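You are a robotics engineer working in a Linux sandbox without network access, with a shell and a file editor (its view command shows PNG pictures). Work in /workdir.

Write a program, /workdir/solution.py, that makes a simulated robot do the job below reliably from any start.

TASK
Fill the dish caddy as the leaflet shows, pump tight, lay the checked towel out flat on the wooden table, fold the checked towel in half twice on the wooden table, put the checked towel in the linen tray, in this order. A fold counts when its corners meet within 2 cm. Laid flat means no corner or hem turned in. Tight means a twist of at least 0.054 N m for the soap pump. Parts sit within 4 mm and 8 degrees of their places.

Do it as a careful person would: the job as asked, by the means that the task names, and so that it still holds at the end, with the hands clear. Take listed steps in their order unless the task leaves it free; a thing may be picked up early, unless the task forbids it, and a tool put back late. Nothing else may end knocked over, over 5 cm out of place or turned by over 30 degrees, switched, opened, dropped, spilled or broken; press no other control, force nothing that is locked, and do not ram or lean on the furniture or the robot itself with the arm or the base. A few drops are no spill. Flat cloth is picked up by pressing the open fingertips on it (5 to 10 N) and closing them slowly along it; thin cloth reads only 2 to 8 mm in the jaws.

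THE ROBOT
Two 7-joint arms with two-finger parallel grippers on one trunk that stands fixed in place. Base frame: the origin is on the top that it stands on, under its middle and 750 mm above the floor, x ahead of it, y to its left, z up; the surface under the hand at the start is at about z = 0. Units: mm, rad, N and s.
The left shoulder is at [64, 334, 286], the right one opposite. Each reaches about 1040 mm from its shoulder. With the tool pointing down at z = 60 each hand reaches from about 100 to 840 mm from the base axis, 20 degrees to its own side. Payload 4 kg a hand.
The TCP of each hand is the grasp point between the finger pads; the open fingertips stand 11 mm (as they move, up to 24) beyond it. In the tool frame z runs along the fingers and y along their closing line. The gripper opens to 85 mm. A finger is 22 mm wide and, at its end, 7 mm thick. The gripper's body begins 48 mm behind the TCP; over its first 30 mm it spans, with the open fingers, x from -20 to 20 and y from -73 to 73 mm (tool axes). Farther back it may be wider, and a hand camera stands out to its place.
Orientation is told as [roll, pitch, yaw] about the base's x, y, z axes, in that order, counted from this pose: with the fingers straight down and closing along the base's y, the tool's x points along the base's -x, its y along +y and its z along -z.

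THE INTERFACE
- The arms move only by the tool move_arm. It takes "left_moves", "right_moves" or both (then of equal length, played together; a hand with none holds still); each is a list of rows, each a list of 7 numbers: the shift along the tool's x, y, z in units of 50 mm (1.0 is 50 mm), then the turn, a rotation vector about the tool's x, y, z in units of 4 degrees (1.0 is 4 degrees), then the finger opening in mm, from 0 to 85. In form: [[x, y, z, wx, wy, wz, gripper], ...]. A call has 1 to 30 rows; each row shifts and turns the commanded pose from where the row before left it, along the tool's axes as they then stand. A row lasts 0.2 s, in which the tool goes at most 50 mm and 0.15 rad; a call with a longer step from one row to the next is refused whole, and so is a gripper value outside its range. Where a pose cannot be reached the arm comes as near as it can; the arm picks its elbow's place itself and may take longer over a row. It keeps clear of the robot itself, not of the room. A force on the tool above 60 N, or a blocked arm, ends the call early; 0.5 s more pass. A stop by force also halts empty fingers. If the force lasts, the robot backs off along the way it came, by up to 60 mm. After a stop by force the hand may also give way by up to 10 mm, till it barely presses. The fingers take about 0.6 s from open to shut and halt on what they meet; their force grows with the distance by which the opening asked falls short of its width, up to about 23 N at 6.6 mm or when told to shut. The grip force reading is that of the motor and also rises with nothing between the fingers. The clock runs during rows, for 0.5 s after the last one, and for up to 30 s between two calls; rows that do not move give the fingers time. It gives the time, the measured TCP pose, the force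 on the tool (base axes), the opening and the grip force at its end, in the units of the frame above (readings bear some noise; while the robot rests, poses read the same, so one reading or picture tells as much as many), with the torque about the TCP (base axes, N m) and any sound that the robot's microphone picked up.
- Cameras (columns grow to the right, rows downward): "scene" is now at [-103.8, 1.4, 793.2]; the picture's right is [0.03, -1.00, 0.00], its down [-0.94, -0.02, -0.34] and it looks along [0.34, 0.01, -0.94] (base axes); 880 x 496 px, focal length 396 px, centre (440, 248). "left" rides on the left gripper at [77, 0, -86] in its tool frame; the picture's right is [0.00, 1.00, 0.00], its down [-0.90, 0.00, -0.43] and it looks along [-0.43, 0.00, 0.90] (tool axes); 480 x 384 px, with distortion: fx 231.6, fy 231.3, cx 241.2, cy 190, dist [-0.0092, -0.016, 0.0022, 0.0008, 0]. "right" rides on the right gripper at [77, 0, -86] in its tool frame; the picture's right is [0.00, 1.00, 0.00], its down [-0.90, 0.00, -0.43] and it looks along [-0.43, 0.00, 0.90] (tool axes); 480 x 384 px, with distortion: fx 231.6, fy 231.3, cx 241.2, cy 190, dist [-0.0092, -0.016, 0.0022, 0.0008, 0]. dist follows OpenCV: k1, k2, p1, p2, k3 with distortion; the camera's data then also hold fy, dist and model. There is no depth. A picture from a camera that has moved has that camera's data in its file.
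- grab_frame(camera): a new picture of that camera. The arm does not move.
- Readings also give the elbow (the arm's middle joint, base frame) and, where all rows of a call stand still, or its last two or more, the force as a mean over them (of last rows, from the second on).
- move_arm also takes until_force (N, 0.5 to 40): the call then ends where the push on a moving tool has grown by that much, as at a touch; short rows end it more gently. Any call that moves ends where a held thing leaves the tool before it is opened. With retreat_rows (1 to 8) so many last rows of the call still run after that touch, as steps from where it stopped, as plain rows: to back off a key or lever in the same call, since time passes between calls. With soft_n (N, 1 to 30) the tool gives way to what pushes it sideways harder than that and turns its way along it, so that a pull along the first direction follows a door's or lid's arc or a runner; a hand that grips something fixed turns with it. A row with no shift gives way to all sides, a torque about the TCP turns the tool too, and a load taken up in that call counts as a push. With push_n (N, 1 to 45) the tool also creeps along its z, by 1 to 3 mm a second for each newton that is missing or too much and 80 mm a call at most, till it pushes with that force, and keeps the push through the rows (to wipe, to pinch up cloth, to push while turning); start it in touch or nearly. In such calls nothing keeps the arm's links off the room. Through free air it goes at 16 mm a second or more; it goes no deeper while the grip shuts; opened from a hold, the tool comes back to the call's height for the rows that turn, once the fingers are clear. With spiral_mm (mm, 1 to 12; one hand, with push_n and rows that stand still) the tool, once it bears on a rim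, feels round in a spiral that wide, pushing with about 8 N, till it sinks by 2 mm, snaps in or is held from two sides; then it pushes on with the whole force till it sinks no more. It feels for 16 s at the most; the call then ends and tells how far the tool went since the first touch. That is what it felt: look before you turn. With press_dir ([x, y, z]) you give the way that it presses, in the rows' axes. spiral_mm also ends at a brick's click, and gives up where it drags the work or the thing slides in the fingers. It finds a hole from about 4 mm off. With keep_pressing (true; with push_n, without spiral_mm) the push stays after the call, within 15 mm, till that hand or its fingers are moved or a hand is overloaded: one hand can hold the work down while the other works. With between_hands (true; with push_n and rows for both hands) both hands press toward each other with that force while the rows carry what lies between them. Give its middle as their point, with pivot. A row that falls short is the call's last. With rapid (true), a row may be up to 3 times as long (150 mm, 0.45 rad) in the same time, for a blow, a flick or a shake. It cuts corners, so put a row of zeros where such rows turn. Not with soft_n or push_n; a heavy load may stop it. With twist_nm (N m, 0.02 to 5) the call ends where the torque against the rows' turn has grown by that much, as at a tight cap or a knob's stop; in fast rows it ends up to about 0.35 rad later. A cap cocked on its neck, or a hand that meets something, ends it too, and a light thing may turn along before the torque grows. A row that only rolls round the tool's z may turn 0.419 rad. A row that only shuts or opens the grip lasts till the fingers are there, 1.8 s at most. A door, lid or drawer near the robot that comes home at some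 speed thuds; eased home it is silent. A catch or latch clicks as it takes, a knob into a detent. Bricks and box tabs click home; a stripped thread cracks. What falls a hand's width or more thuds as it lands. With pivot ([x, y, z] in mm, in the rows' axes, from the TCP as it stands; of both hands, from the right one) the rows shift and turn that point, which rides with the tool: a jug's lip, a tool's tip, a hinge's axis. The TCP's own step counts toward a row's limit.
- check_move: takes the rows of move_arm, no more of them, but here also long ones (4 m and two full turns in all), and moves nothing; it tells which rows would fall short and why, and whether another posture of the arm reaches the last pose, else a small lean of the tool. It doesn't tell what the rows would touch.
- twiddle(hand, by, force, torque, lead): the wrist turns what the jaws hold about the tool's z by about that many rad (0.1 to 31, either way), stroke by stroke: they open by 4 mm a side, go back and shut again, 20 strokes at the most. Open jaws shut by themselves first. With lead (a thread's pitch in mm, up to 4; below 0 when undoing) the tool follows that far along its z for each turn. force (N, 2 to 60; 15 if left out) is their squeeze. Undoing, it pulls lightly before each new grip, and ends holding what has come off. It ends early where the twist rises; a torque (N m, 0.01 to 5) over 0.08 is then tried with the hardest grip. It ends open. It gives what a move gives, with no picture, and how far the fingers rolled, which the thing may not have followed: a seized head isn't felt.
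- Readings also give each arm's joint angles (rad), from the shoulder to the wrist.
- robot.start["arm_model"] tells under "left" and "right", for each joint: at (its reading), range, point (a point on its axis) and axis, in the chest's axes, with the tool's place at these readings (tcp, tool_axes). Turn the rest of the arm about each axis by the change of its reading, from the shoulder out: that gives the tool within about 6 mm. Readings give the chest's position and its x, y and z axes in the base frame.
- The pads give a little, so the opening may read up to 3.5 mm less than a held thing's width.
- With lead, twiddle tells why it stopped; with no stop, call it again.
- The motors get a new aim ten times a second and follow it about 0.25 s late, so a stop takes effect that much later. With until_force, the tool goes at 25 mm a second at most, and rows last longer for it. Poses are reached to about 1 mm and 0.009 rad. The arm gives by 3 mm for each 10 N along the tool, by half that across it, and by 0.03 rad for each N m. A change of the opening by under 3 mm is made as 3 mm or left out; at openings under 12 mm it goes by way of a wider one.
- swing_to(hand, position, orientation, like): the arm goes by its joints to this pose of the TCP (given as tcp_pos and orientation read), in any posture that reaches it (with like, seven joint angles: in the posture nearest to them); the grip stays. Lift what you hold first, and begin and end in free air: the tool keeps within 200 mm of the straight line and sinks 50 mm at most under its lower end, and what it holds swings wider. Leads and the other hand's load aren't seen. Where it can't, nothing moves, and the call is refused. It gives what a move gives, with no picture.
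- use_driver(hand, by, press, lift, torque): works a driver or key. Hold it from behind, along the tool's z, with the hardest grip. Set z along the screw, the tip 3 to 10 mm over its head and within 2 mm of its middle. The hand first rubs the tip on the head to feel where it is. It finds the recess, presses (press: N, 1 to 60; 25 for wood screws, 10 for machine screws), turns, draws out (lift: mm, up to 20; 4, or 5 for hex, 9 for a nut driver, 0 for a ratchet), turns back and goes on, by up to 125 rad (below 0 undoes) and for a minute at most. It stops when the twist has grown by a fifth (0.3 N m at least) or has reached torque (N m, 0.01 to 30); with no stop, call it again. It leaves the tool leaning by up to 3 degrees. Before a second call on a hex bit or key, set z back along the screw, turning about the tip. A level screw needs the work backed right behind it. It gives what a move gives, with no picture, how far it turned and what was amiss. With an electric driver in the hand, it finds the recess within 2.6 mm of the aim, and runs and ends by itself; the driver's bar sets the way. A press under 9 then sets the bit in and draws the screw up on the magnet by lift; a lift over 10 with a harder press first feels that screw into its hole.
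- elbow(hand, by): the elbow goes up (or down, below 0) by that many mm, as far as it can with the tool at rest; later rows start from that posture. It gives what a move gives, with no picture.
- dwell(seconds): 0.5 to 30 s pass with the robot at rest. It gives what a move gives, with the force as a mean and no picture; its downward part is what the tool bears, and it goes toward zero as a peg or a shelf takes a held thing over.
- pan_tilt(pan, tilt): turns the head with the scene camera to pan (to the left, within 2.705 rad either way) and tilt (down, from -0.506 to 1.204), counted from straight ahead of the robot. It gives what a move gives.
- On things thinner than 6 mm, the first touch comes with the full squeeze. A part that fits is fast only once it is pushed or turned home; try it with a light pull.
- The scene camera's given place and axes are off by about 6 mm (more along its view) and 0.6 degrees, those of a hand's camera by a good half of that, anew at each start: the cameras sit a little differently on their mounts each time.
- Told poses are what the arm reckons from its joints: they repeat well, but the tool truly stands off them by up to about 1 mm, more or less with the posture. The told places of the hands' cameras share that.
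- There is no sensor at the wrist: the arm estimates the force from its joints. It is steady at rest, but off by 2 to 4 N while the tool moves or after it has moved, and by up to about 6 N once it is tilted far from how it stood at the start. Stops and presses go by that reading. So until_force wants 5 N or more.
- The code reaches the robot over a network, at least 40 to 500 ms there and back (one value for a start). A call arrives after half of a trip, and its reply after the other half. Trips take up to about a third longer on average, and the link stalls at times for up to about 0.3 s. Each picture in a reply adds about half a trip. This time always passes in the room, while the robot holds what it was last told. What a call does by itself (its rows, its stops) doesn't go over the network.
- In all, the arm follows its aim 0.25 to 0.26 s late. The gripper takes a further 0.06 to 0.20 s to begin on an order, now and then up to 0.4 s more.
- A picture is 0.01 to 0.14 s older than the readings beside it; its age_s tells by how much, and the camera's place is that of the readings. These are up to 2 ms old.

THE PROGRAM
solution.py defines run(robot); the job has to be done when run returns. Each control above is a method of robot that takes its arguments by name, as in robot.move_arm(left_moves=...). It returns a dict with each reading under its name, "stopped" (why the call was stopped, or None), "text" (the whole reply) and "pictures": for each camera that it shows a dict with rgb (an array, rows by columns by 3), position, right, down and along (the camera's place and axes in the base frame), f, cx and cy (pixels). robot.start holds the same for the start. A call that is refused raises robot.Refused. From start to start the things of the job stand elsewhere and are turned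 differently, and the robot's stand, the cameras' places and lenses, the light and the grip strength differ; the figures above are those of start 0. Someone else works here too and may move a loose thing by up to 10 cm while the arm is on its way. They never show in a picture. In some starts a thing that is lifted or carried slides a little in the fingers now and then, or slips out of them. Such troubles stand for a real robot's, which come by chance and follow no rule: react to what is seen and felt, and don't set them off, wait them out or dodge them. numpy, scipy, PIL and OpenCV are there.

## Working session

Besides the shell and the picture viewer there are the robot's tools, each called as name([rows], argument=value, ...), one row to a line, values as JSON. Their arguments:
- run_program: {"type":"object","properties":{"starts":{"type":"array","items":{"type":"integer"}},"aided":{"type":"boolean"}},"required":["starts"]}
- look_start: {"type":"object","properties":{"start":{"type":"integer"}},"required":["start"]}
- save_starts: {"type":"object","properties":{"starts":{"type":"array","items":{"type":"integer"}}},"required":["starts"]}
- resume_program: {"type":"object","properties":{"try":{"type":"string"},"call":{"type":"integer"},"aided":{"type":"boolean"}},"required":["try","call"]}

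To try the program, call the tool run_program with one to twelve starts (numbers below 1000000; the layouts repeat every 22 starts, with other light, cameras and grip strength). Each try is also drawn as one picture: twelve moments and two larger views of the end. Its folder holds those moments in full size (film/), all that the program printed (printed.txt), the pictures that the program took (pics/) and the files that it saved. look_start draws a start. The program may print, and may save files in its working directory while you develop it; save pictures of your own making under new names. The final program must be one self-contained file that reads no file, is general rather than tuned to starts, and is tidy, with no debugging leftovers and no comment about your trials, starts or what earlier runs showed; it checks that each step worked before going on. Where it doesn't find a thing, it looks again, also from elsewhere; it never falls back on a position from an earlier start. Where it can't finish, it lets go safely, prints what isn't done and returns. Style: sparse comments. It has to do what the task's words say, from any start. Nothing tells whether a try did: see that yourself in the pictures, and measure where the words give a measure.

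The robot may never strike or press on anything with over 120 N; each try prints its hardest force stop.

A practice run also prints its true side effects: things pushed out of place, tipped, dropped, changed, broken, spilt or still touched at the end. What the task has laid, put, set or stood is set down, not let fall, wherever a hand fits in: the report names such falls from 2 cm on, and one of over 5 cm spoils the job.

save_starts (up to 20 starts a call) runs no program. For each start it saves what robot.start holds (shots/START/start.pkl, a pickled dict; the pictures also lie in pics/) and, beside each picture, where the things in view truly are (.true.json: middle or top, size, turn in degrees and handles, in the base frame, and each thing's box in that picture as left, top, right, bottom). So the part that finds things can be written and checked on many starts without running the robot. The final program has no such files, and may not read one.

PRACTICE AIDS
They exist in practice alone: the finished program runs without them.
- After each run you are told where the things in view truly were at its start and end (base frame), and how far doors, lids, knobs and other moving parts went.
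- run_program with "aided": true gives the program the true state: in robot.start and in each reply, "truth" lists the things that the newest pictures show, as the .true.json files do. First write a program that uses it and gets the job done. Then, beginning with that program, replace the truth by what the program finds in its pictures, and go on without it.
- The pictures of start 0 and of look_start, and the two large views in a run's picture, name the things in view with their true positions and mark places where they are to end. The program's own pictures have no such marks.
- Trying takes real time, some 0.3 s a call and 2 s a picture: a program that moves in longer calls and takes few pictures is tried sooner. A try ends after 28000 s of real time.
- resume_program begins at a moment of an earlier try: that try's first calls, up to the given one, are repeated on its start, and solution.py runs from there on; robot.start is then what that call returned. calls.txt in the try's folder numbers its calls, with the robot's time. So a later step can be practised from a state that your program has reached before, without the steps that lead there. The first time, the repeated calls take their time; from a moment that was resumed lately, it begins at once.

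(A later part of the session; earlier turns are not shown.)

```bash
cd /workdir/dev; cat core.py main.py
```

```text
import collections
import contextlib
import functools
import itertools
import math

import cv2
import numpy as np
from scipy import ndimage, spatial
from scipy.spatial.transform import Rotation

UP = np.array([0.0, 0.0, 1.0])
POINTING_DOWN = np.diag([-1.0, 1.0, -1.0])
HANDS = ("left", "right")
OPEN = 85.0
WRIST = 309.0
LENS = np.array([77.0, 0.0, -86.0])


class Failed(Exception):
    """A step did not work."""


class Slipped(Failed):
    """A held thing left the fingers."""


class Short(Failed):
    """A hand did not get where it was sent."""


# ---------------------------------------------------------------- geometry

def vec(*a):
    return np.array(a, float)


def norm(v):
    return float(np.linalg.norm(v))


def unit(v):
    return np.asarray(v, float) / max(norm(v), 1e-9)


def rot(v):
    return Rotation.from_rotvec(np.asarray(v, float)).as_matrix()


def rotvec(R):
    return Rotation.from_matrix(R).as_rotvec()


def rz(a):
    c, s = math.cos(a), math.sin(a)
    return np.array([[c, -s, 0], [s, c, 0], [0, 0, 1.0]])


def heading(v):
    return math.atan2(v[1], v[0])


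def flat(a):
    return vec(math.cos(a), math.sin(a), 0)


def wrap(a, period=2 * math.pi):
    return (a + period / 2) % period - period / 2


def at_height(p, z):
    return vec(p[0], p[1], z)


def level_grid(low, high, res, z):
    x, y = np.meshgrid(np.arange(low[0], high[0], res), np.arange(low[1], high[1], res), indexing="ij")
    return np.stack([x, y, np.full(x.shape, float(z))], -1)


def disc(radius):
    n = 2 * int(round(radius)) + 1
    return cv2.getStructuringElement(cv2.MORPH_ELLIPSE, (n, n))


def down(yaw=0.0, lean=0.0):
    """Tool axes: fingers down, their tips leaning by `lean` toward the heading `yaw`."""
    return rz(yaw) @ rot([0, -lean, 0]) @ POINTING_DOWN


def spin_between(A, B):
    rel = B @ A.T
    return math.atan2(rel[1, 0] - rel[0, 1], rel[0, 0] + rel[1, 1])


def blend(start, goal, fractions, laps=0):
    """Poses on the straight line, with `laps` more turns about the vertical, and the angle turned."""
    (p0, R0), (p1, R1) = start, goal
    spin = spin_between(R0, R1)
    rest = rotvec(rz(-spin) @ R1 @ R0.T)
    spin += laps * 2 * math.pi
    return [(p0 + (p1 - p0) * t, rz(spin * t) @ rot(rest * t) @ R0) for t in fractions], abs(spin) + norm(rest)


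def eased(n):
    t = np.arange(1, n + 1) / n
    return t * t * (3 - 2 * t)


# ---------------------------------------------------------------- the robot

def tip_length(width):
    """How far the fingertips stand beyond the TCP."""
    return 24 - 13 * ((width - 10) / 75) ** 2


def hand_blocks(width):
    """Convex pieces of fingers and palm in the tool frame, as (z, y from, y to, half x) sections."""
    e, g = tip_length(width), width / 2
    finger = [[(e, g, g + 7, 11), (e - 18, g, g + 13, 11), (e - 38, g, g + 15, 11)],
              [(e - 36, g + 1, g + 17, 14), (e - 50, g + 1, g + 23, 17), (e - 62, g + 1, g + 31, 18)],
              [(e - 52, g, g + 20, 19), (-80, 8, 48 + g * 0.6, 19), (-100, 8, 48 + g * 0.4, 19)]]
    blocks = [[(x, s * y, z) for z, a, b, half in part for y in (a, b) for x in (-half, half)]
              for part in finger for s in (-1, 1)]
    blocks.append([(x, y, z) for z, half in ((-48, 20), (-100, 36)) for y in (-32, 32) for x in (-half, half)])
    return [np.array(b, float) for b in blocks]


class Arm:
    """Kinematics of one arm."""

    def __init__(self, model, chest):
        self.zero = np.array(model["at"])
        self.limit = np.array(model["range"])
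        self.point = np.array(model["point"]) + chest
        self.axis = np.array([unit(a) for a in model["axis"]])
        self.tcp = np.array(model["tcp"]) + chest
        self.axes = np.array(model["tool_axes"]).T

    def forward(self, q):
        turns = Rotation.from_rotvec(self.axis * (q - self.zero)[:, None]).as_matrix()
        R, t, points, axes = np.eye(3), np.zeros(3), [], []
        for p, a, T in zip(self.point, self.axis, turns):
            points.append(R @ p + t)
            axes.append(R @ a)
            t = R @ (p - T @ p) + t
            R = R @ T
        return R @ self.tcp + t, R @ self.axes, np.array(points), np.array(axes)

    def follow(self, q, p, R, steps=8):
        """The joint angles nearest to q that reach the pose, and the miss in mm."""
        miss = 1e9
        for _ in range(steps):
            tp, tR, points, axes = self.forward(q)
            err = np.r_[p - tp, 300 * rotvec(R @ tR.T)]
            miss = norm(err)
            if miss < 0.5:
                break
            J = np.vstack([np.cross(axes, tp - points).T, 300 * axes.T])
            step = J.T @ np.linalg.solve(J @ J.T + 100 * np.eye(6), err)
            q = q + step * min(1, 0.5 / max(norm(step), 1e-9))
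        return q, miss

    def margin(self, q):
        return float(np.min(np.minimum(q - self.limit[:, 0], self.limit[:, 1] - q)))

    def solve(self, p, R):
        """The elbow-up posture for a pose and its margin to the joints' ends (below 0: out of reach)."""
        out = heading(p - WRIST * R[:, 2] - self.point[0])
        q = vec(out * np.sign(self.axis[0, 2]), 0.4, 0, 1.6, 0, 1.15, 0)
        _, tR, _, axes = self.forward(q)
        q[6] = spin_between(tR, R) * np.sign(axes[6, 2])
        q, miss = self.follow(q, p, R, 25)
        q = wrap(q)
        return q, min(self.margin(q), q[3] - 0.3) if miss < 2 else -1.0


class View:
    """A picture with its camera."""

    def __init__(self, picture):
        self.tool = None
        self.rgb = np.ascontiguousarray(picture["rgb"])
        self.h, self.w = self.rgb.shape[:2]
        self.pos = np.array(picture["position"], float)
        u, _, vt = np.linalg.svd(np.array([picture[k] for k in ("right", "down", "along")], float).T)
        self.R = u @ vt
        self.f = vec(picture["f"], picture.get("fy", picture["f"]))
        self.c = vec(picture["cx"], picture["cy"]) - 0.5
        self.dist = np.array(picture.get("dist", np.zeros(5)), float)
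        self.told = self.pos, self.R
        self.free = np.ones((self.h, self.w), np.uint8)

    def mount(self, offset):
        """Corrects the camera's place by a shift (mm) and a turn (mrad) in its own axes."""
        pos, R = self.told
        self.pos, self.R = pos + R @ offset[:3], R @ rot(offset[3:] / 1000)

    def mask_hand(self, p, R, width):
        self.tool = p, R
        for block in hand_blocks(width):
            hull = cv2.convexHull(np.clip(self.project(p + block @ R.T), -2000, 2000).astype(np.int32))
            cv2.fillConvexPoly(self.free, hull, 0)
        self.free = cv2.erode(self.free, disc(10))

    def sees(self, P):
        uv = self.project(P)
        u, v = np.rint(uv[..., 0]).astype(int), np.rint(uv[..., 1]).astype(int)
        inside = (u >= 2) & (u < self.w - 2) & (v >= 2) & (v < self.h - 2) & ((P - self.pos) @ self.R[:, 2] > 20)
        return inside & (self.free[np.clip(v, 0, self.h - 1), np.clip(u, 0, self.w - 1)] > 0)

    def distort(self, n):
        k1, k2, p1, p2, k3 = self.dist
        x, y = n[..., 0], n[..., 1]
        r2 = np.minimum(x * x + y * y, 2.2)
        k = 1 + r2 * (k1 + r2 * (k2 + r2 * k3))
        return np.stack([x * k + 2 * p1 * x * y + p2 * (r2 + 2 * x * x),
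                         y * k + 2 * p2 * x * y + p1 * (r2 + 2 * y * y)], -1)

    def project(self, P):
        c = (np.asarray(P, float) - self.pos) @ self.R
        return self.distort(c[..., :2] / np.maximum(c[..., 2:], 1.0)) * self.f + self.c

    def rays(self, uv):
        goal = (np.asarray(uv, float) - self.c) / self.f
        n = goal.copy()
        for _ in range(6):
            n += goal - self.distort(n)
        d = np.concatenate([n, np.ones(n.shape[:-1] + (1,))], -1) @ self.R.T
        return d / np.linalg.norm(d, axis=-1, keepdims=True)

    def on_plane(self, uv, z=0.0):
        d = self.rays(uv)
        return self.pos + d * (z - self.pos[2]) / np.minimum(d[..., 2:], -1e-3)


class Rig:
    """Moves the hands along poses and takes pictures."""

    def __init__(self, robot):
        self.robot = robot
        self.now = robot.start
        chest = np.array(robot.start["chest position"])
        self.arm = {h: Arm(robot.start["arm_model"][h], chest) for h in HANDS}
        self.grip = {h: OPEN if self.width(h) > 20 else 0.0 for h in HANDS}
        self.offset = {camera: np.zeros(6) for camera in HANDS + ("scene",)}

    def pos(self, hand):
        return np.array(self.now[hand + "_tcp_pos"], float)

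    def axes(self, hand):
        return Rotation.from_euler("xyz", self.now[hand + "_orientation"]).as_matrix() @ POINTING_DOWN

    def pose(self, hand):
        return self.pos(hand), self.axes(hand)

    def joints(self, hand):
        return np.array(self.now[hand + "_joint angles"], float)

    def width(self, hand):
        return self.now[hand + "_width"]

    def force(self, hand):
        return np.array(self.now[hand + "_wrist_force"], float)

    def call(self, name, **args):
        try:
            self.now = getattr(self.robot, name)(**args)
        except self.robot.Refused as why:
            raise Failed(f"{name} was refused: {why}")
        stopped = self.now["stopped"]
        if stopped and "left the tool" in stopped:
            raise Slipped(stopped)
        return stopped

    def look(self, camera):
        view = View(self.robot.grab_frame(camera=camera)["pictures"][camera])
        view.mount(self.offset[camera])
        if camera in HANDS:
            view.mask_hand(*self.pose(camera), self.width(camera))
        return view

    def trace(self, paths, grips=None, **options):
        """Sends each hand through its list of poses, one row each. Returns why it stopped, if it did."""
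        rows = {}
        for hand, poses in paths.items():
            p0, R0 = self.pose(hand)
            rows[hand] = []
            for i, (p, R) in enumerate(poses):
                grip = self.grip[hand] if grips is None else grips[i]
                row = *(R0.T @ (p - p0) / 50), *(rotvec(R0.T @ R) / math.radians(4)), grip
                rows[hand].append([float(x) for x in row])
                p0, R0 = p, R
            self.grip[hand] = rows[hand][-1][-1]
        for i in range(0, max(map(len, rows.values())), 30):
            stopped = self.call("move_arm", **{h + "_moves": r[i:i + 30] for h, r in rows.items()}, **options)
            if stopped:
                return stopped
        return None

    def route(self, hand, goal):
        """Which way round the wrist should turn: (margin to the joints' ends, laps, angle)."""
        arm, start, options = self.arm[hand], self.pose(hand), []
        for laps in (0, 1, -1):
            angle = blend(start, goal, [], laps)[1]
            if laps and (angle > 7.5 or options[0][0] >= 0):
                continue
            n = math.ceil(max(angle / 0.4, norm(goal[0] - start[0]) / 70, 1))
            q, worst = self.joints(hand), 0.0
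            for p, R in blend(start, goal, np.arange(1, n + 1) / n, laps)[0]:
                q, miss = arm.follow(q, p, R)
                worst = min(worst, arm.margin(q), 0 if miss < 3 else -1)
            options.append((worst, laps, angle))
        return max(options, key=lambda o: o[0] - 0.01 * o[2])

    def move(self, goals, step=45, ease=False, **options):
        """Straight lines to a pose for one hand or both. A stop that was not asked for is a failure."""
        if not goals:
            return None
        routes = {h: self.route(h, goal) for h, goal in goals.items()}
        rows = max(max(norm(goals[h][0] - self.pos(h)) / step, r[2] / 0.14) for h, r in routes.items())
        n = max(1, math.ceil(rows * (1.5 if ease else 1)))
        fractions = eased(n) if ease else np.arange(1, n + 1) / n
        stopped = self.trace({h: blend(self.pose(h), goal, fractions, routes[h][1])[0]
                              for h, goal in goals.items()}, **options)
        if options:
            return stopped
        if stopped:
            raise Failed(stopped)
        for hand, (p, R) in goals.items():
            if norm(self.pos(hand) - p) > 12 or norm(rotvec(self.axes(hand).T @ R)) > 0.12:
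                raise Short(f"the {hand} hand fell short of its goal")
        return None

    def shift(self, hands, by, **options):
        return self.move({h: (self.pos(h) + by, self.axes(h)) for h in hands}, **options)

    def set_grip(self, hands, width):
        self.trace({h: [self.pose(h)] for h in hands}, [width])

    def raise_elbow(self, hand):
        best = self.arm[hand].forward(self.arm[hand].solve(*self.pose(hand))[0])[2][3]
        elbow = np.array(self.now[hand + "_elbow"])
        if norm(elbow - best) > 110 and best[2] > elbow[2] + 10:
            self.call("elbow", hand=hand, by=float(best[2] - elbow[2]))

    def is_twisted(self, hand):
        """Whether the upper arm has drifted round, toward the end of its joints."""
        q = self.joints(hand)
        return abs(q[2]) > 0.9 or q[1] < -0.15

    def fly(self, goals, height):
        """Up to a safe height, across, and down to the goals."""
        self.move({h: (at_height(self.pos(h), height), self.axes(h)) for h in goals if self.pos(h)[2] < height - 5})
        across = {h: (at_height(p, max(p[2], height)), R) for h, (p, R) in goals.items()}
        for hand, (p, R) in across.items():
            self.raise_elbow(hand)
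            if self.route(hand, (p, R))[0] < -0.08:
                self.swing(hand, p, R)
        self.move(across)
        for hand in goals:
            self.raise_elbow(hand)
        if any(p[2] < height for p, _ in goals.values()):
            self.move(goals)

    def swing(self, hand, p, R):
        """Changes the arm's posture by its joints, well above the table."""
        high = 330
        for _ in range(4):
            if self.pos(hand)[2] < high - 15:
                with contextlib.suppress(Short):
                    self.move({hand: (at_height(self.pos(hand), high), self.axes(hand))})
        if self.pos(hand)[2] < 130:
            raise Short(f"the {hand} hand cannot rise")
        p = at_height(p, max(p[2], high))
        self.call("swing_to", hand=hand, position=p.tolist(), like=self.arm[hand].solve(p, R)[0].tolist(),
                  orientation=Rotation.from_matrix(R @ POINTING_DOWN).as_euler("xyz").tolist())


# ---------------------------------------------------------------- the job

def run(robot):
    rig = Rig(robot)
    caddy, towel = Caddy(rig), None
    try:
        rig.fly({"left": (vec(420, 330, 300), down(-1.57))}, 300)
        caddy.fill()
        towel = Towel(rig, caddy.station.p[1] + 515)
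        towel.put_away()
        print("The caddy is filled, and the towel lies folded in the linen tray.")
    except Failed as why:
        print(f"Stopped: {why}.")
        left = [f"the {part.name} in its place" for part in PARTS if part.name not in caddy.done]
        print("Not done:", ", ".join(left + (towel.undone() if towel else list(STAGES))))
        with contextlib.suppress(Failed):
            let_go(rig, HANDS, OPEN)
```

```bash
cd /workdir/dev; cat shapes.py parts.py
```

```text
# ---------------------------------------------------------------- rigid things

def box(size, middle=(0, 0, 0)):
    return np.array([(x, y, z) for x in (-1, 1) for y in (-1, 1) for z in (-1, 1)]) * vec(*size) / 2 + middle


def lathe(*rings, middle=(0, 0, 0), sides=32):
    """Points of a round solid from (radius, height) pairs."""
    return np.array([r * flat(a) + z * UP for r, z in rings for a in np.arange(sides) * 2 * math.pi / sides]) + middle


def pillow(size, radius, middle=(0, 0, 0)):
    """Points of a box with round edges."""
    return np.array([c + radius * unit(np.sign(c) * d) for c in box(vec(*size) - 2 * radius)
                     for d in itertools.product((0, 1), repeat=3) if any(d)]) + middle


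def frame(size, middle):
    return box((*size, 0), middle)[[0, 2, 6, 4]]


class Shape:
    """Convex solids, each with a tone, and closed lines that show on their tops."""

    def __init__(self, solids, marks=(), spacing=4.5, cores=None):
        self.corners = np.vstack([points for points, _ in solids])
        self.tones = [tone for _, tone in solids]
        self.planes, self.cores, edges = [], [], []
        for k, (points, _) in enumerate(solids):
            hull = spatial.ConvexHull(points)
            self.planes.append(np.unique(hull.equations.round(5), axis=0))
            self.cores.append(points.mean(0) + 0.55 * (points[::len(points) // 17 | 1] - points.mean(0)))
            normal = hull.equations[:, :3]
            for i, (face, near) in enumerate(zip(hull.simplices, hull.neighbors)):
                edges += [(*points[np.delete(face, n)], normal[i], normal[j], k)
                          for n, j in enumerate(near) if j > i and normal[i] @ normal[j] < 0.9999]
        self.cores = cores or self.cores
        edges += [(a, b, UP, 0 * UP, -1) for line in marks for a, b in zip(line, np.roll(line, 1, 0))]
        samples = [(a + (b - a) * (i + 0.5) / n, (b - a) / n, one, other, vec(k, 0, 0))
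                   for a, b, one, other, k in edges for n in [math.ceil(norm(b - a) / spacing)] for i in range(n)]
        self.point, self.step, self.one, self.other, owner = np.array(samples).transpose(1, 0, 2)
        self.owner = owner[:, 0].astype(int)
        self.sharp = np.sum(self.one * self.other, 1) < 0.8


class Thing:
    """A shape at a place."""

    def __init__(self, shape, p=(0, 0, 0), R=np.eye(3)):
        self.shape, self.p, self.R, self.score = shape, np.array(p, float), R, 0.0

    def world(self, P):
        return self.p + np.asarray(P) @ self.R.T

    def own(self, P):
        return (P - self.p) @ self.R

    def nudged(self, x):
        return Thing(self.shape, self.p + x[:3], rot(x[3:6] / 1000) @ self.R)

    def on(self, frame):
        return Thing(self.shape, frame.world(self.p), frame.R @ self.R)

    def within(self, frame):
        return Thing(self.shape, frame.own(self.p), frame.R.T @ self.R)

    def tilt(self):
        return math.acos(np.clip(self.R[2, 2], -1, 1))

    def distance(self, P):
        P = self.own(P)
        return np.min([(P @ planes[:, :3].T + planes[:, 3]).max(-1) for planes in self.shape.planes], 0)

    def hides(self, P, eye):
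        P, eye, hidden = self.own(P), self.own(eye), np.zeros(len(P), bool)
        for planes in self.shape.planes:
            start = P @ planes[:, :3].T + planes[:, 3] + 0.15
            slope = (eye - P) @ planes[:, :3].T + 1e-9
            cut = -start / slope
            hidden |= np.where(slope < 0, cut, 0).max(1).clip(0) < np.where(slope > 0, cut, 1).min(1)
        return hidden

    def contour(self, eye, others=()):
        """Which edge samples show from the eye, and which of them bound their solid."""
        s = self.shape
        to = self.own(eye) - s.point
        one, other = np.sum(s.one * to, 1) > 0, np.sum(s.other * to, 1) > 0
        index = np.flatnonzero((one != other) | (one & other & s.sharp))
        for thing in (self, *others):
            index = index[~thing.hides(self.world(s.point[index]), eye)]
        return index, (one != other)[index] & (s.owner[index] >= 0)


def ramp(x, low, high):
    return np.clip((x - low) / (high - low), 0, 1)


def features(view):
    """A picture's shades for finding edges, and how much each pixel looks like each tone."""
    c = cv2.GaussianBlur(view.rgb.astype(np.float32), (0, 0), 0.6)
    log = np.log(c + 8)
    light, red, yellow, blue = log.mean(2), log[..., 0] - log[..., 1], log[..., 1] - log[..., 2], log[..., 2].copy()
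    grey, usual = ramp(yellow, 0.3, 0.18) * ramp(red, 0.35, 0.2), np.median(light[view.free > 0])
    return {"shades": np.dstack([c.mean(2), c[..., 0] - c[..., 1], c[..., 2] - c[..., 1]]),
            "grey": grey,
            "plain": grey * cv2.erode(ramp(red, -0.22, -0.12), disc(5)),
            "cream": ramp(light - usual, 0, 0.35) * grey,
            "slate": ramp(light - usual, 0.15, -0.25) * grey,
            "white": ramp(cv2.morphologyEx(blue, cv2.MORPH_TOPHAT, disc(9)), 0.1, 0.4) * grey,
            "black": ramp(light, 4.5, 3.8) * ramp(red, 0.5, 0.3),
            "wood": ramp(yellow, 0.14, 0.26) * ramp(red, 0.65, 0.5),
            "pink": ramp(red, 0.18, 0.32) * ramp(yellow, 0.12, 0.02),
            "orange": ramp(red, 0.36, 0.56) * ramp(yellow, 0.05, 0.2)}


def pick(image, uv):
    uv = uv.astype(np.float32)
    return cv2.remap(image, uv[..., 0], uv[..., 1], cv2.INTER_LINEAR)


class Match:
    """A thing's contour in a picture, each sample snapped to the best edge across it."""

    def __init__(self, thing, view, reach, others=()):
        s, f = thing.shape, features(view)
        index, bounding = thing.contour(view.pos, others)
        seen = view.sees(thing.world(s.point[index]))
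        index, bounding = index[seen], bounding[seen]
        self.view, self.own = view, s.point[index]
        P = thing.world(self.own)
        self.uv = view.project(P)
        t = view.project(P + s.step[index] @ thing.R.T) - self.uv
        length = np.linalg.norm(t, axis=1) + 1e-6
        t /= length[:, None]
        self.normal = np.c_[t[:, 1], -t[:, 0]]
        inside = view.project(thing.world(np.array([c.mean(0) for c in s.cores])[s.owner[index]]))
        self.normal *= np.sign(np.sum(self.normal * (self.uv - inside), 1) + 1e-9)[:, None]
        self.length = length * ((P - view.pos) @ view.R[:, 2]) / view.f[0]
        self.off = self.strength = np.zeros(len(index))
        if not len(index):
            return
        steps = np.arange(-reach - 1.5, reach + 1.6, 0.5)
        line = self.uv[:, None] + steps[:, None] * self.normal[:, None]
        shades = sum(pick(f["shades"], line + a * t[:, None]) for a in (-1, 0, 1)) / 3
        edge = np.linalg.norm(shades[:, 2:] - shades[:, :-2], axis=2) / (shades[..., 0].mean(1, keepdims=True) + 15)
        liking = np.sqrt(edge) * np.exp(-(steps[1:-1] / reach) ** 2)
        for k, tone in enumerate(s.tones):
            rows = bounding & (s.owner[index] == k)
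            if rows.any():
                within, without = (pick(f[tone], line[rows, 1:-1] + d * self.normal[rows, None]) for d in (-1.5, 1.5))
                liking[rows] *= 0.3 + 0.3 * within + np.maximum(within - without, 0)
        peak = (edge[:, 1:-1] >= edge[:, 2:]) & (edge[:, 1:-1] >= edge[:, :-2])
        k = np.argmax(liking[:, 1:-1] * peak, 1) + 1
        a, b, c = (edge[np.arange(len(k)), k + d] for d in (-1, 0, 1))
        self.off = np.clip(steps[k + 1] + 0.25 * (a - c) / np.minimum(a - 2 * b + c, -1e-9), -reach, reach)
        self.strength = peak.any(1) * b * b / (b * b + 0.05 ** 2)

    def misses(self, thing):
        return np.sum((self.view.project(thing.world(self.own)) - self.uv) * self.normal, 1) - self.off


def settle(place, spread, views, others=(), reaches=(6, 4, 3, 2, 1.5)):
    """The parameters x, each of a likely size `spread`, with which the thing place(x) fits the pictures."""
    x, spread = np.zeros(len(spread)), np.array(spread, float)
    for reach in reaches:
        matches = [Match(place(x), view, reach, others) for view in views]
        weight = np.concatenate([m.strength * m.length for m in matches]) / 30
        misses = [np.concatenate([m.misses(thing) for m in matches])
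                  for thing in map(place, [x, *(x + np.eye(len(x)) * 1e-3)])]
        r, J, dx = misses[0], (np.array(misses[1:]) - misses[0]).T / 1e-3, 0 * x
        for _ in range(5):
            w = weight / (1 + ((r + J @ dx) / (reach / 2.5)) ** 2) ** 2
            dx = -np.linalg.solve(J.T @ (J * w[:, None]) + np.diag(spread ** -2), J.T @ (w * r) + x / spread ** 2)
        x = x + dx
    return rate(place(x), views, others)


def rate(thing, views, others=()):
    """Scores a thing from 0 to 1 by the edges and tones at its place."""
    matches = [Match(thing, view, 2, others) for view in views]
    length = np.concatenate([m.length for m in matches])
    edges = length @ np.concatenate([m.strength * np.exp(-m.off ** 2) for m in matches]) / (length.sum() + 40)
    tones = []
    for core, tone in zip(thing.shape.cores, thing.shape.tones):
        P, values = thing.world(core), []
        for view in views:
            seen = view.sees(P) & ~np.any([o.hides(P, view.pos) for o in others], 0)
            values += list(pick(features(view)[tone], view.project(P)[None])[0][seen])
        tones += [np.mean(values)] if values else []
    thing.score = float(edges * math.sqrt(np.mean(tones))) if tones else 0.0
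    return thing


def refine(thing, views, others=(), spread=(10, 10, 6, 150, 150, 200)):
    return settle(thing.nudged, spread, views, others)


class Evidence:
    """The edges and tones of several pictures, gathered in a block of space over the table."""

    STOREY, WAYS = 4.0, 8

    def __init__(self, views, low, high, tones, res=2.5, top=108):
        self.low, self.res = vec(*low[:2], 0), res
        self.grid = level_grid(low, high, res, 0)
        levels = np.arange(0, top, self.STOREY)
        self.edges = np.zeros((len(levels), self.WAYS, *self.grid.shape[:2]), np.float32)
        self.tones = {tone: np.zeros_like(self.edges[:, 0]) for tone in tones}
        for k, z in enumerate(levels):
            count = np.zeros(self.grid.shape[:2], np.float32)
            for view in views:
                uv, seen = view.project(self.grid + z * UP), view.sees(self.grid + z * UP)
                shades = pick(features(view)["shades"], uv)
                gx, gy = (g / (cv2.blur(shades[..., 0], (5, 5))[..., None] + 15) for g in np.gradient(shades, axis=(0, 1)))
                xx, yy, xy = ((a * b).sum(2) for a, b in ((gx, gx), (gy, gy), (gx, gy)))
                for way in range(self.WAYS):
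                    a = 2 * math.pi * way / self.WAYS
                    across = np.maximum((yy - xx) * math.cos(a) - 2 * xy * math.sin(a) - 0.5 * (xx + yy), 0)
                    self.edges[k, way] += seen * cv2.dilate(across / (across + 0.06 ** 2 + 0.1 * (xx + yy)), disc(1))
                for tone in tones:
                    self.tones[tone][k] += seen * pick(features(view)[tone], uv)
                count += seen
            for volume in (self.edges, *self.tones.values()):
                volume[k] /= np.maximum(count, min(2, len(views)))

    def gather(self, layers, P, weights):
        total = np.zeros(self.grid.shape[:2], np.float32)
        nx, ny = total.shape
        for layer, (i, j), w in zip(layers, np.rint(P[:, :2] / self.res).astype(int), weights / np.sum(weights)):
            if abs(i) < nx and abs(j) < ny:
                total[max(-i, 0):nx - max(i, 0), max(-j, 0):ny - max(j, 0)] += \
                    w * layer[max(i, 0):nx + min(i, 0), max(j, 0):ny + min(j, 0)]
        return total

    def level(self, P):
        return np.clip(np.rint(P[:, 2] / self.STOREY).astype(int), 0, len(self.edges) - 1)

    def guesses(self, shape, rests, count):
        """The likeliest poses of a shape among its ways to rest: (axes, turns about the vertical, floors)."""
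        found = []
        for rest, yaws, floors in rests:
            index = Thing(shape, R=rest).contour(UP * 5000)[0]
            step = shape.step[index] @ rest.T
            index = index[np.abs(step[:, 2]) < 0.7 * np.linalg.norm(step, axis=1)]
            index = index[::len(index) // 90 + 1]
            for yaw, floor in itertools.product(yaws, floors):
                R = rz(yaw) @ rest
                thing = Thing(shape, UP * (floor - (shape.corners @ R[2]).min()), R)
                P, step = thing.world(shape.point[index]), shape.step[index] @ R.T
                ways = np.rint(np.arctan2(step[:, 1], step[:, 0]) / math.pi * self.WAYS).astype(int) % self.WAYS
                score = self.gather([self.edges[k, w] for k, w in zip(self.level(P), ways)], P, np.linalg.norm(step, axis=1))
                cores = [(thing.world(core[::2]), tone) for core, tone in zip(shape.cores, shape.tones)]
                P = np.vstack([core for core, _ in cores])
                score *= self.gather([self.tones[tone][k] for core, tone in cores for k in self.level(core)], P, np.ones(len(P)))
                for _ in range(2):
                    i, j = np.unravel_index(np.argmax(score), score.shape)
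                    found.append(Thing(shape, thing.p + self.grid[i, j], R))
                    found[-1].score = float(score[i, j])
                    score[max(i - 6, 0):i + 7, max(j - 6, 0):j + 7] = 0
        best = []
        for thing in sorted(found, key=lambda t: -t.score):
            if len(best) < count and sum(norm(thing.p - b.p) < 20 for b in best) < 0.6 * count:
                best.append(thing)
        return best


# ---------------------------------------------------------------- the caddy and its parts

def turns(period, step):
    return np.radians(np.arange(0, period, step))


def tipped(degrees, roll=0):
    return rot([0, math.radians(degrees), 0]) @ rz(math.radians(roll))


RING, SLOT, POCKET = vec(0, -64.5, 14), vec(0, -4.3, 14), vec(0, 67.9, 14)
FLOORS = (0, 8)
HOLE = vec(130, 75, 70)
BOARD_SOLIDS = [(box((320, 220, 8), (105.4, 0, 4)), "grey"), (box((24, 24, 62), HOLE - 31 * UP), "grey")]
POST = Shape(BOARD_SOLIDS[1:], [lathe((3.5, 0), middle=HOLE, sides=12)], spacing=2)
CADDY_SOLIDS = [(box((78, 126.5, 28), (0, 35.75, 22)), "cream"), (box((78, 71.5, 6), (0, -63.25, 11)), "cream"),
                (lathe((32.3, 0), (32.3, 13.8), middle=RING), "cream")]
OPENINGS = [frame((67, 31), SLOT + 22 * UP), frame((48.2, 48.2), POCKET + 22 * UP), lathe((28.3, 13.8), middle=RING)]
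BOARD, CADDY, STATION = Shape(BOARD_SOLIDS), Shape(CADDY_SOLIDS, OPENINGS), Shape(BOARD_SOLIDS + CADDY_SOLIDS, OPENINGS)
# What stands round the board: the leaflet behind the caddy, the wall and the table.
SURROUNDINGS = Shape([(np.vstack([box((250, 520, 0), (-190, -90, 0)), box((60, 520, 0), (-240, -90, 280))]), None),
                      (box((900, 20, 900), (100, -365, 450)), None), (box((1200, 1200, 20), (100, 0, -10)), None)],
                     spacing=500)


Grasp = collections.namedtuple("Grasp", "p R width rank")


def grasps(sides, holds, leans=range(-60, 61, 10)):
    """Tool poses in a part's frame, from (heading, width there) and (height between the pads, tips beyond it)."""
    return [Grasp(height * UP + (beyond - tip_length(width)) * R[:, 2], R, width, rank)
            for yaw, width in sides for lean in leans for R in [down(yaw, math.radians(lean))]
            for rank, (height, beyond) in enumerate(holds)]


def all_round(width, step=15):
    return [(a, width) for a in turns(360, step)]


# rests: (axes, turns about the vertical, heights of the floor); rims: how far above its seat it may catch;
# alike: turns that leave a seated part the same; shoves: more grasps, for moving it to where there is room.
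# gropes: where to feel for the opening, as mm across and along the jaws' line and a swing about that line.
RINGS = [(0, 0), (0, 0), (1.3, 0), (-1.3, 0), (0, 1.2), (0, -1.2), (0, 0), (2.5, 0), (-2.5, 0), (1.2, 1.2), (-1.2, -1.2),
         (-1.2, 1.2), (1.2, -1.2), (0, 0), (3.7, 0), (-3.7, 0), (0, 2.4), (0, -2.4)]
SWINGS = [(0, along, 0.014 * k) for along, n in ((0, 6), (0.8, 3), (-0.8, 3)) for k in sorted(range(-n, n + 1), key=abs)]
Part = collections.namedtuple("Part", "name shape rests seat rims alike grasps shoves gropes", defaults=[RINGS])
ROUND = [rz(a) for a in turns(360, 15)]
SQUARE = [rz(a) for a in turns(360, 90)]
LYING = (-105, -90, 90, 105)
CUP = Part(
    "drip cup", Shape([(lathe((27.2, -15), (27.7, 15.4)), "grey")], [lathe((25.3, 15.4))]),
    [(tipped(0), [0], FLOORS), (tipped(15), turns(360, 45), [0]), (tipped(90), turns(360, 15), FLOORS)],
    RING + 15 * UP, [14], ROUND, grasps(all_round(55), [(8, 5), (12, 2)]), grasps(all_round(55), [(0, 8)], LYING))
BRUSH = Part(
    "palm brush", Shape([(lathe((21.2, -33), (21.2, -10.5)), "wood"), (lathe((22, -10.5), (22, 0)), "wood"),
                         (lathe((9.5, 0), (15.6, 14), (16, 27), (10, 33)), "wood")]),
    [(tipped(0), [0], FLOORS), (tipped(19), turns(360, 30), [0]), (tipped(90), turns(360, 15), FLOORS)],
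    RING + 37 * UP, [26], ROUND, grasps(all_round(32), [(21, 11), (21, 6)]), grasps(all_round(44), [(-8, 8)], LYING))
SPONGE = Part(
    "sponge", Shape([(pillow((63.6, 27.6, 51.4), 3.5), "pink")]),
    [(tipped(*t), turns(180, 10), FLOORS) for t in ((0, 0), (90, 0), (90, 90))] +
    [(tipped(*t), turns(360, 12), [0]) for t in ((14, 90), (10, 0))],
    SLOT + 26 * UP, [22], SQUARE[::2], grasps(list(zip(turns(360, 90), (28, 64, 28, 64))), [(12, 11), (14, 4)]),
    grasps(list(zip(turns(360, 90), (28, 64, 28, 64))), [(0, 7), (14, 7)], LYING))
FLASK = Part(
    "flask", Shape([(pillow((45.8, 45.8, 80), 4, (0, 0, -8.5)), "orange"), (lathe((11, 31.5), (11, 48.2)), "orange")],
                   [lathe((7, 48.2))]),
    [(tipped(0), turns(90, 10), FLOORS), (tipped(12), turns(360, 15), [0]), (tipped(90), turns(360, 10), FLOORS)],
    POCKET + 48.5 * UP, [22], SQUARE, grasps(all_round(46, 90), [(12, 14), (16, 8)]),
    grasps(all_round(46, 90), [(-8, 10), (12, 10), (-28, 10)], LYING) + grasps(all_round(22, 30), [(41, 6)], [0]))
PUMP_TOP = [lathe((14.7, -8.8), (14.7, 8.8), sides=20), lathe((4.2, 8.8), (4.2, 25.3), sides=12),
            lathe((8.6, 25.3), (8.6, 34.7), sides=16), box((24, 6, 6), (20, 0, 31))]
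STANDING_PUMP = Shape([(solid, "slate") for solid in PUMP_TOP])
PUMP = Part(
    "pump", Shape([*((solid, "black") for solid in PUMP_TOP), (lathe((2.7, -68.5), (2.7, -8.8), sides=12), "white")]),
    [(tipped(t, roll), turns(360, 8), FLOORS) for t in (80, 92, 113) for roll in (-70, 70)] +
    [(tipped(90, 180), turns(360, 8), FLOORS)],
    POCKET + 100 * UP, [65, 6], [rz(-0.07)], grasps(all_round(30, 10), [(0, 7), (0, 4)], (0, 20, 30, 40, 50, 60)),
    grasps(all_round(30, 10), [(0, 6), (-8, 6), (8, 6)], (-115, -90, -70, 70, 90, 115)) +
    grasps(all_round(5, 10), [(-23, 6), (-33, 6), (-45, 6), (-58, 6)], (-115, -90, 90, 115)))
# A lying pump is first stood in the post on the board, to be taken from above.
PARKED_PUMP = PUMP._replace(seat=HOLE + 8.8 * UP, rims=[60], alike=ROUND, gropes=SWINGS)
PARTS = CUP, BRUSH, SPONGE, FLASK, PUMP


@functools.lru_cache(maxsize=None)
def hand_cloud(width):
    """Points on the fingers, palm, camera and wrist."""
    fine = [Shape([(block, None)], spacing=5 if i < 2 else 9).point for i, block in enumerate(hand_blocks(width))]
    camera = Shape([(box((62, 50, 50), (69, 0, -98)), None)], spacing=9).point
    wrist = lathe(*((44 if z > -170 else 52, z) for z in range(-95, -360, -22)), sides=16)
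    return np.vstack([*fine, camera, wrist])


def room(points, things, enough=20.0):
    """The least distance from these points to these things."""
    least = enough
    for thing in things:
        low, high = thing.shape.corners.min(0) - enough, thing.shape.corners.max(0) + enough
        own = thing.own(points)
        near = np.all((own > low) & (own < high), 1)
        if near.any():
            least = min(least, float(thing.distance(points[near]).min()))
    return least


def hand_room(p, R, widths, things):
    """The room round a hand that comes along its fingers to this pose, and opens or shuts there."""
    stages = [(0, w) for w in widths] + [(back, max(widths)) for back in (20, 45)]
    return room(np.vstack([p + (hand_cloud(w) - back * UP) @ R.T for back, w in stages]), things)


def eye(target, yaw, distance, slant=0.0):
    """The tool's pose that shows the target in the clear part of its picture, `slant` off the vertical."""
    R = down(yaw, slant - 0.18)
    return target - distance * (flat(yaw) * math.sin(slant) - UP * math.cos(slant)) - R @ LENS, R


def strain(R, gap):
    """What a tool pose costs: by its slant and its lack of room."""
    slant = 1 + R[2, 2]
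    return slant + 4 * slant ** 2 + 4 * R[2, 1] ** 2 + 3 * math.exp(-gap / 2.5)


def awkward(arm, p, R):
    """A cost for leaning the hand so that the wrist comes round the shoulder, where the elbow sinks."""
    return 3 * max(R[:, 2] @ flat(heading(p - arm.point[0])), 0) + 2 * max(R[1, 2], 0) * (p[0] < 330)


def plan(arm, choices, starts, ends, others, failed=(), least=1.5):
    """The best way to bring a part from where it is to one of the ends: (start, grasp, opening, end), or None.

    Tool axes like those that have failed are avoided.
    """
    options = []
    for start, grasp in itertools.product(starts, choices):
        p, R = start.world(grasp.p), start.R @ grasp.R
        if R[2, 2] > -0.4 or abs(R[2, 1]) > 0.3 or room(p + hand_cloud(grasp.width + 5) @ R.T, [start]) < 1:
            continue
        for opening, cost in ((grasp.width + 18, 0), (grasp.width + 9, 0.4)):
            gap = hand_room(p, R, (grasp.width, opening), others)
            if gap > least:
                cost += strain(R, gap) + 0.3 * grasp.rank + (grasp.width < 10)
                cost += 1.5 * sum(R[:, 2] @ F[:, 2] > 0.96 and abs(R[:, 1] @ F[:, 1]) > 0.93 for F in failed)
                options += [(cost + strain(S, 20) + 0.08 * abs(spin_between(R, S)) + 4 * max(S[2, 0], 0),
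                             start, grasp, opening, end)
                            for end in ends for S in [end.R @ grasp.R] if S[2, 2] < -0.45 and S[2, 0] < 0.45]
                break

    @functools.lru_cache(maxsize=None)
    def reaches(*pose):
        p, R = vec(*pose[:3]), np.reshape(pose[3:], (3, 3))
        return all(arm.solve(p + offset, R)[1] > 0.07 for offset in (0, 70 * UP, -70 * R[:, 2]))

    best = math.inf, None
    for cost, start, grasp, opening, end in sorted(options, key=lambda o: o[0]):
        if cost > best[0] - 0.3:
            break
        poses = [(thing.world(grasp.p), thing.R @ grasp.R) for thing in (start, end)]
        if all(reaches(*p.round(), *R.round(3).flat) for p, R in poses):
            gap = hand_room(*poses[1], (grasp.width, grasp.width + 10), others)
            cost += 1.5 * math.exp(-gap / 2.5) + sum(awkward(arm, *pose) for pose in poses)
            if gap > 1.5 and cost < best[0]:
                best = cost, (start, grasp, opening, end)
    return best[1]


def plan_part(arm, part, thing, seat, station, others, failed):
    """A plan into the seat or, failing that, to a free spot on the board from which there is one."""
    def both_ways(t):
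        return [t, Thing(t.shape, t.p, t.R @ tipped(180))] if part is SPONGE else [t]

    seats = [Thing(part.shape, seat.p, seat.R @ turn) for turn in part.alike]
    direct = plan(arm, part.grasps, both_ways(thing), seats, others, failed)
    if direct and (len(failed) < 3 or part is PUMP):
        return direct, True
    axis = thing.R[:, 2]
    level = rot(unit(np.cross(UP, axis)) * ((thing.tilt() > 0.8) * math.pi / 2 - thing.tilt())) @ thing.R
    spots = [station.world((x, y, 8)) for x in (200, 160, 120) for y in (-70, -42, -14, 15)]
    spots = sorted((s for s in spots if norm((s - thing.p)[:2]) > 20), key=lambda s: -room(s[None] + 20 * UP, others[3:], 110))
    for least, spot, yaw in itertools.product((4.5, 1.5), spots[:3], (0.7, 1.2, -1.4, 2.4, -2.4)):
        R = rz(yaw - heading(axis)) @ level
        end = Thing(part.shape, spot - UP * (part.shape.corners @ R[2]).min(), R)
        if room(end.world(part.shape.point), others[3:]) > 10 and plan(arm, part.grasps, both_ways(end), seats, others, (), least):
            shove = plan(arm, part.grasps + part.shoves, [thing], [end], others, failed)
            if shove:
                return shove, False
    if direct:
        return direct, True
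    raise Failed(f"there is no room to take the {part.name}")
```

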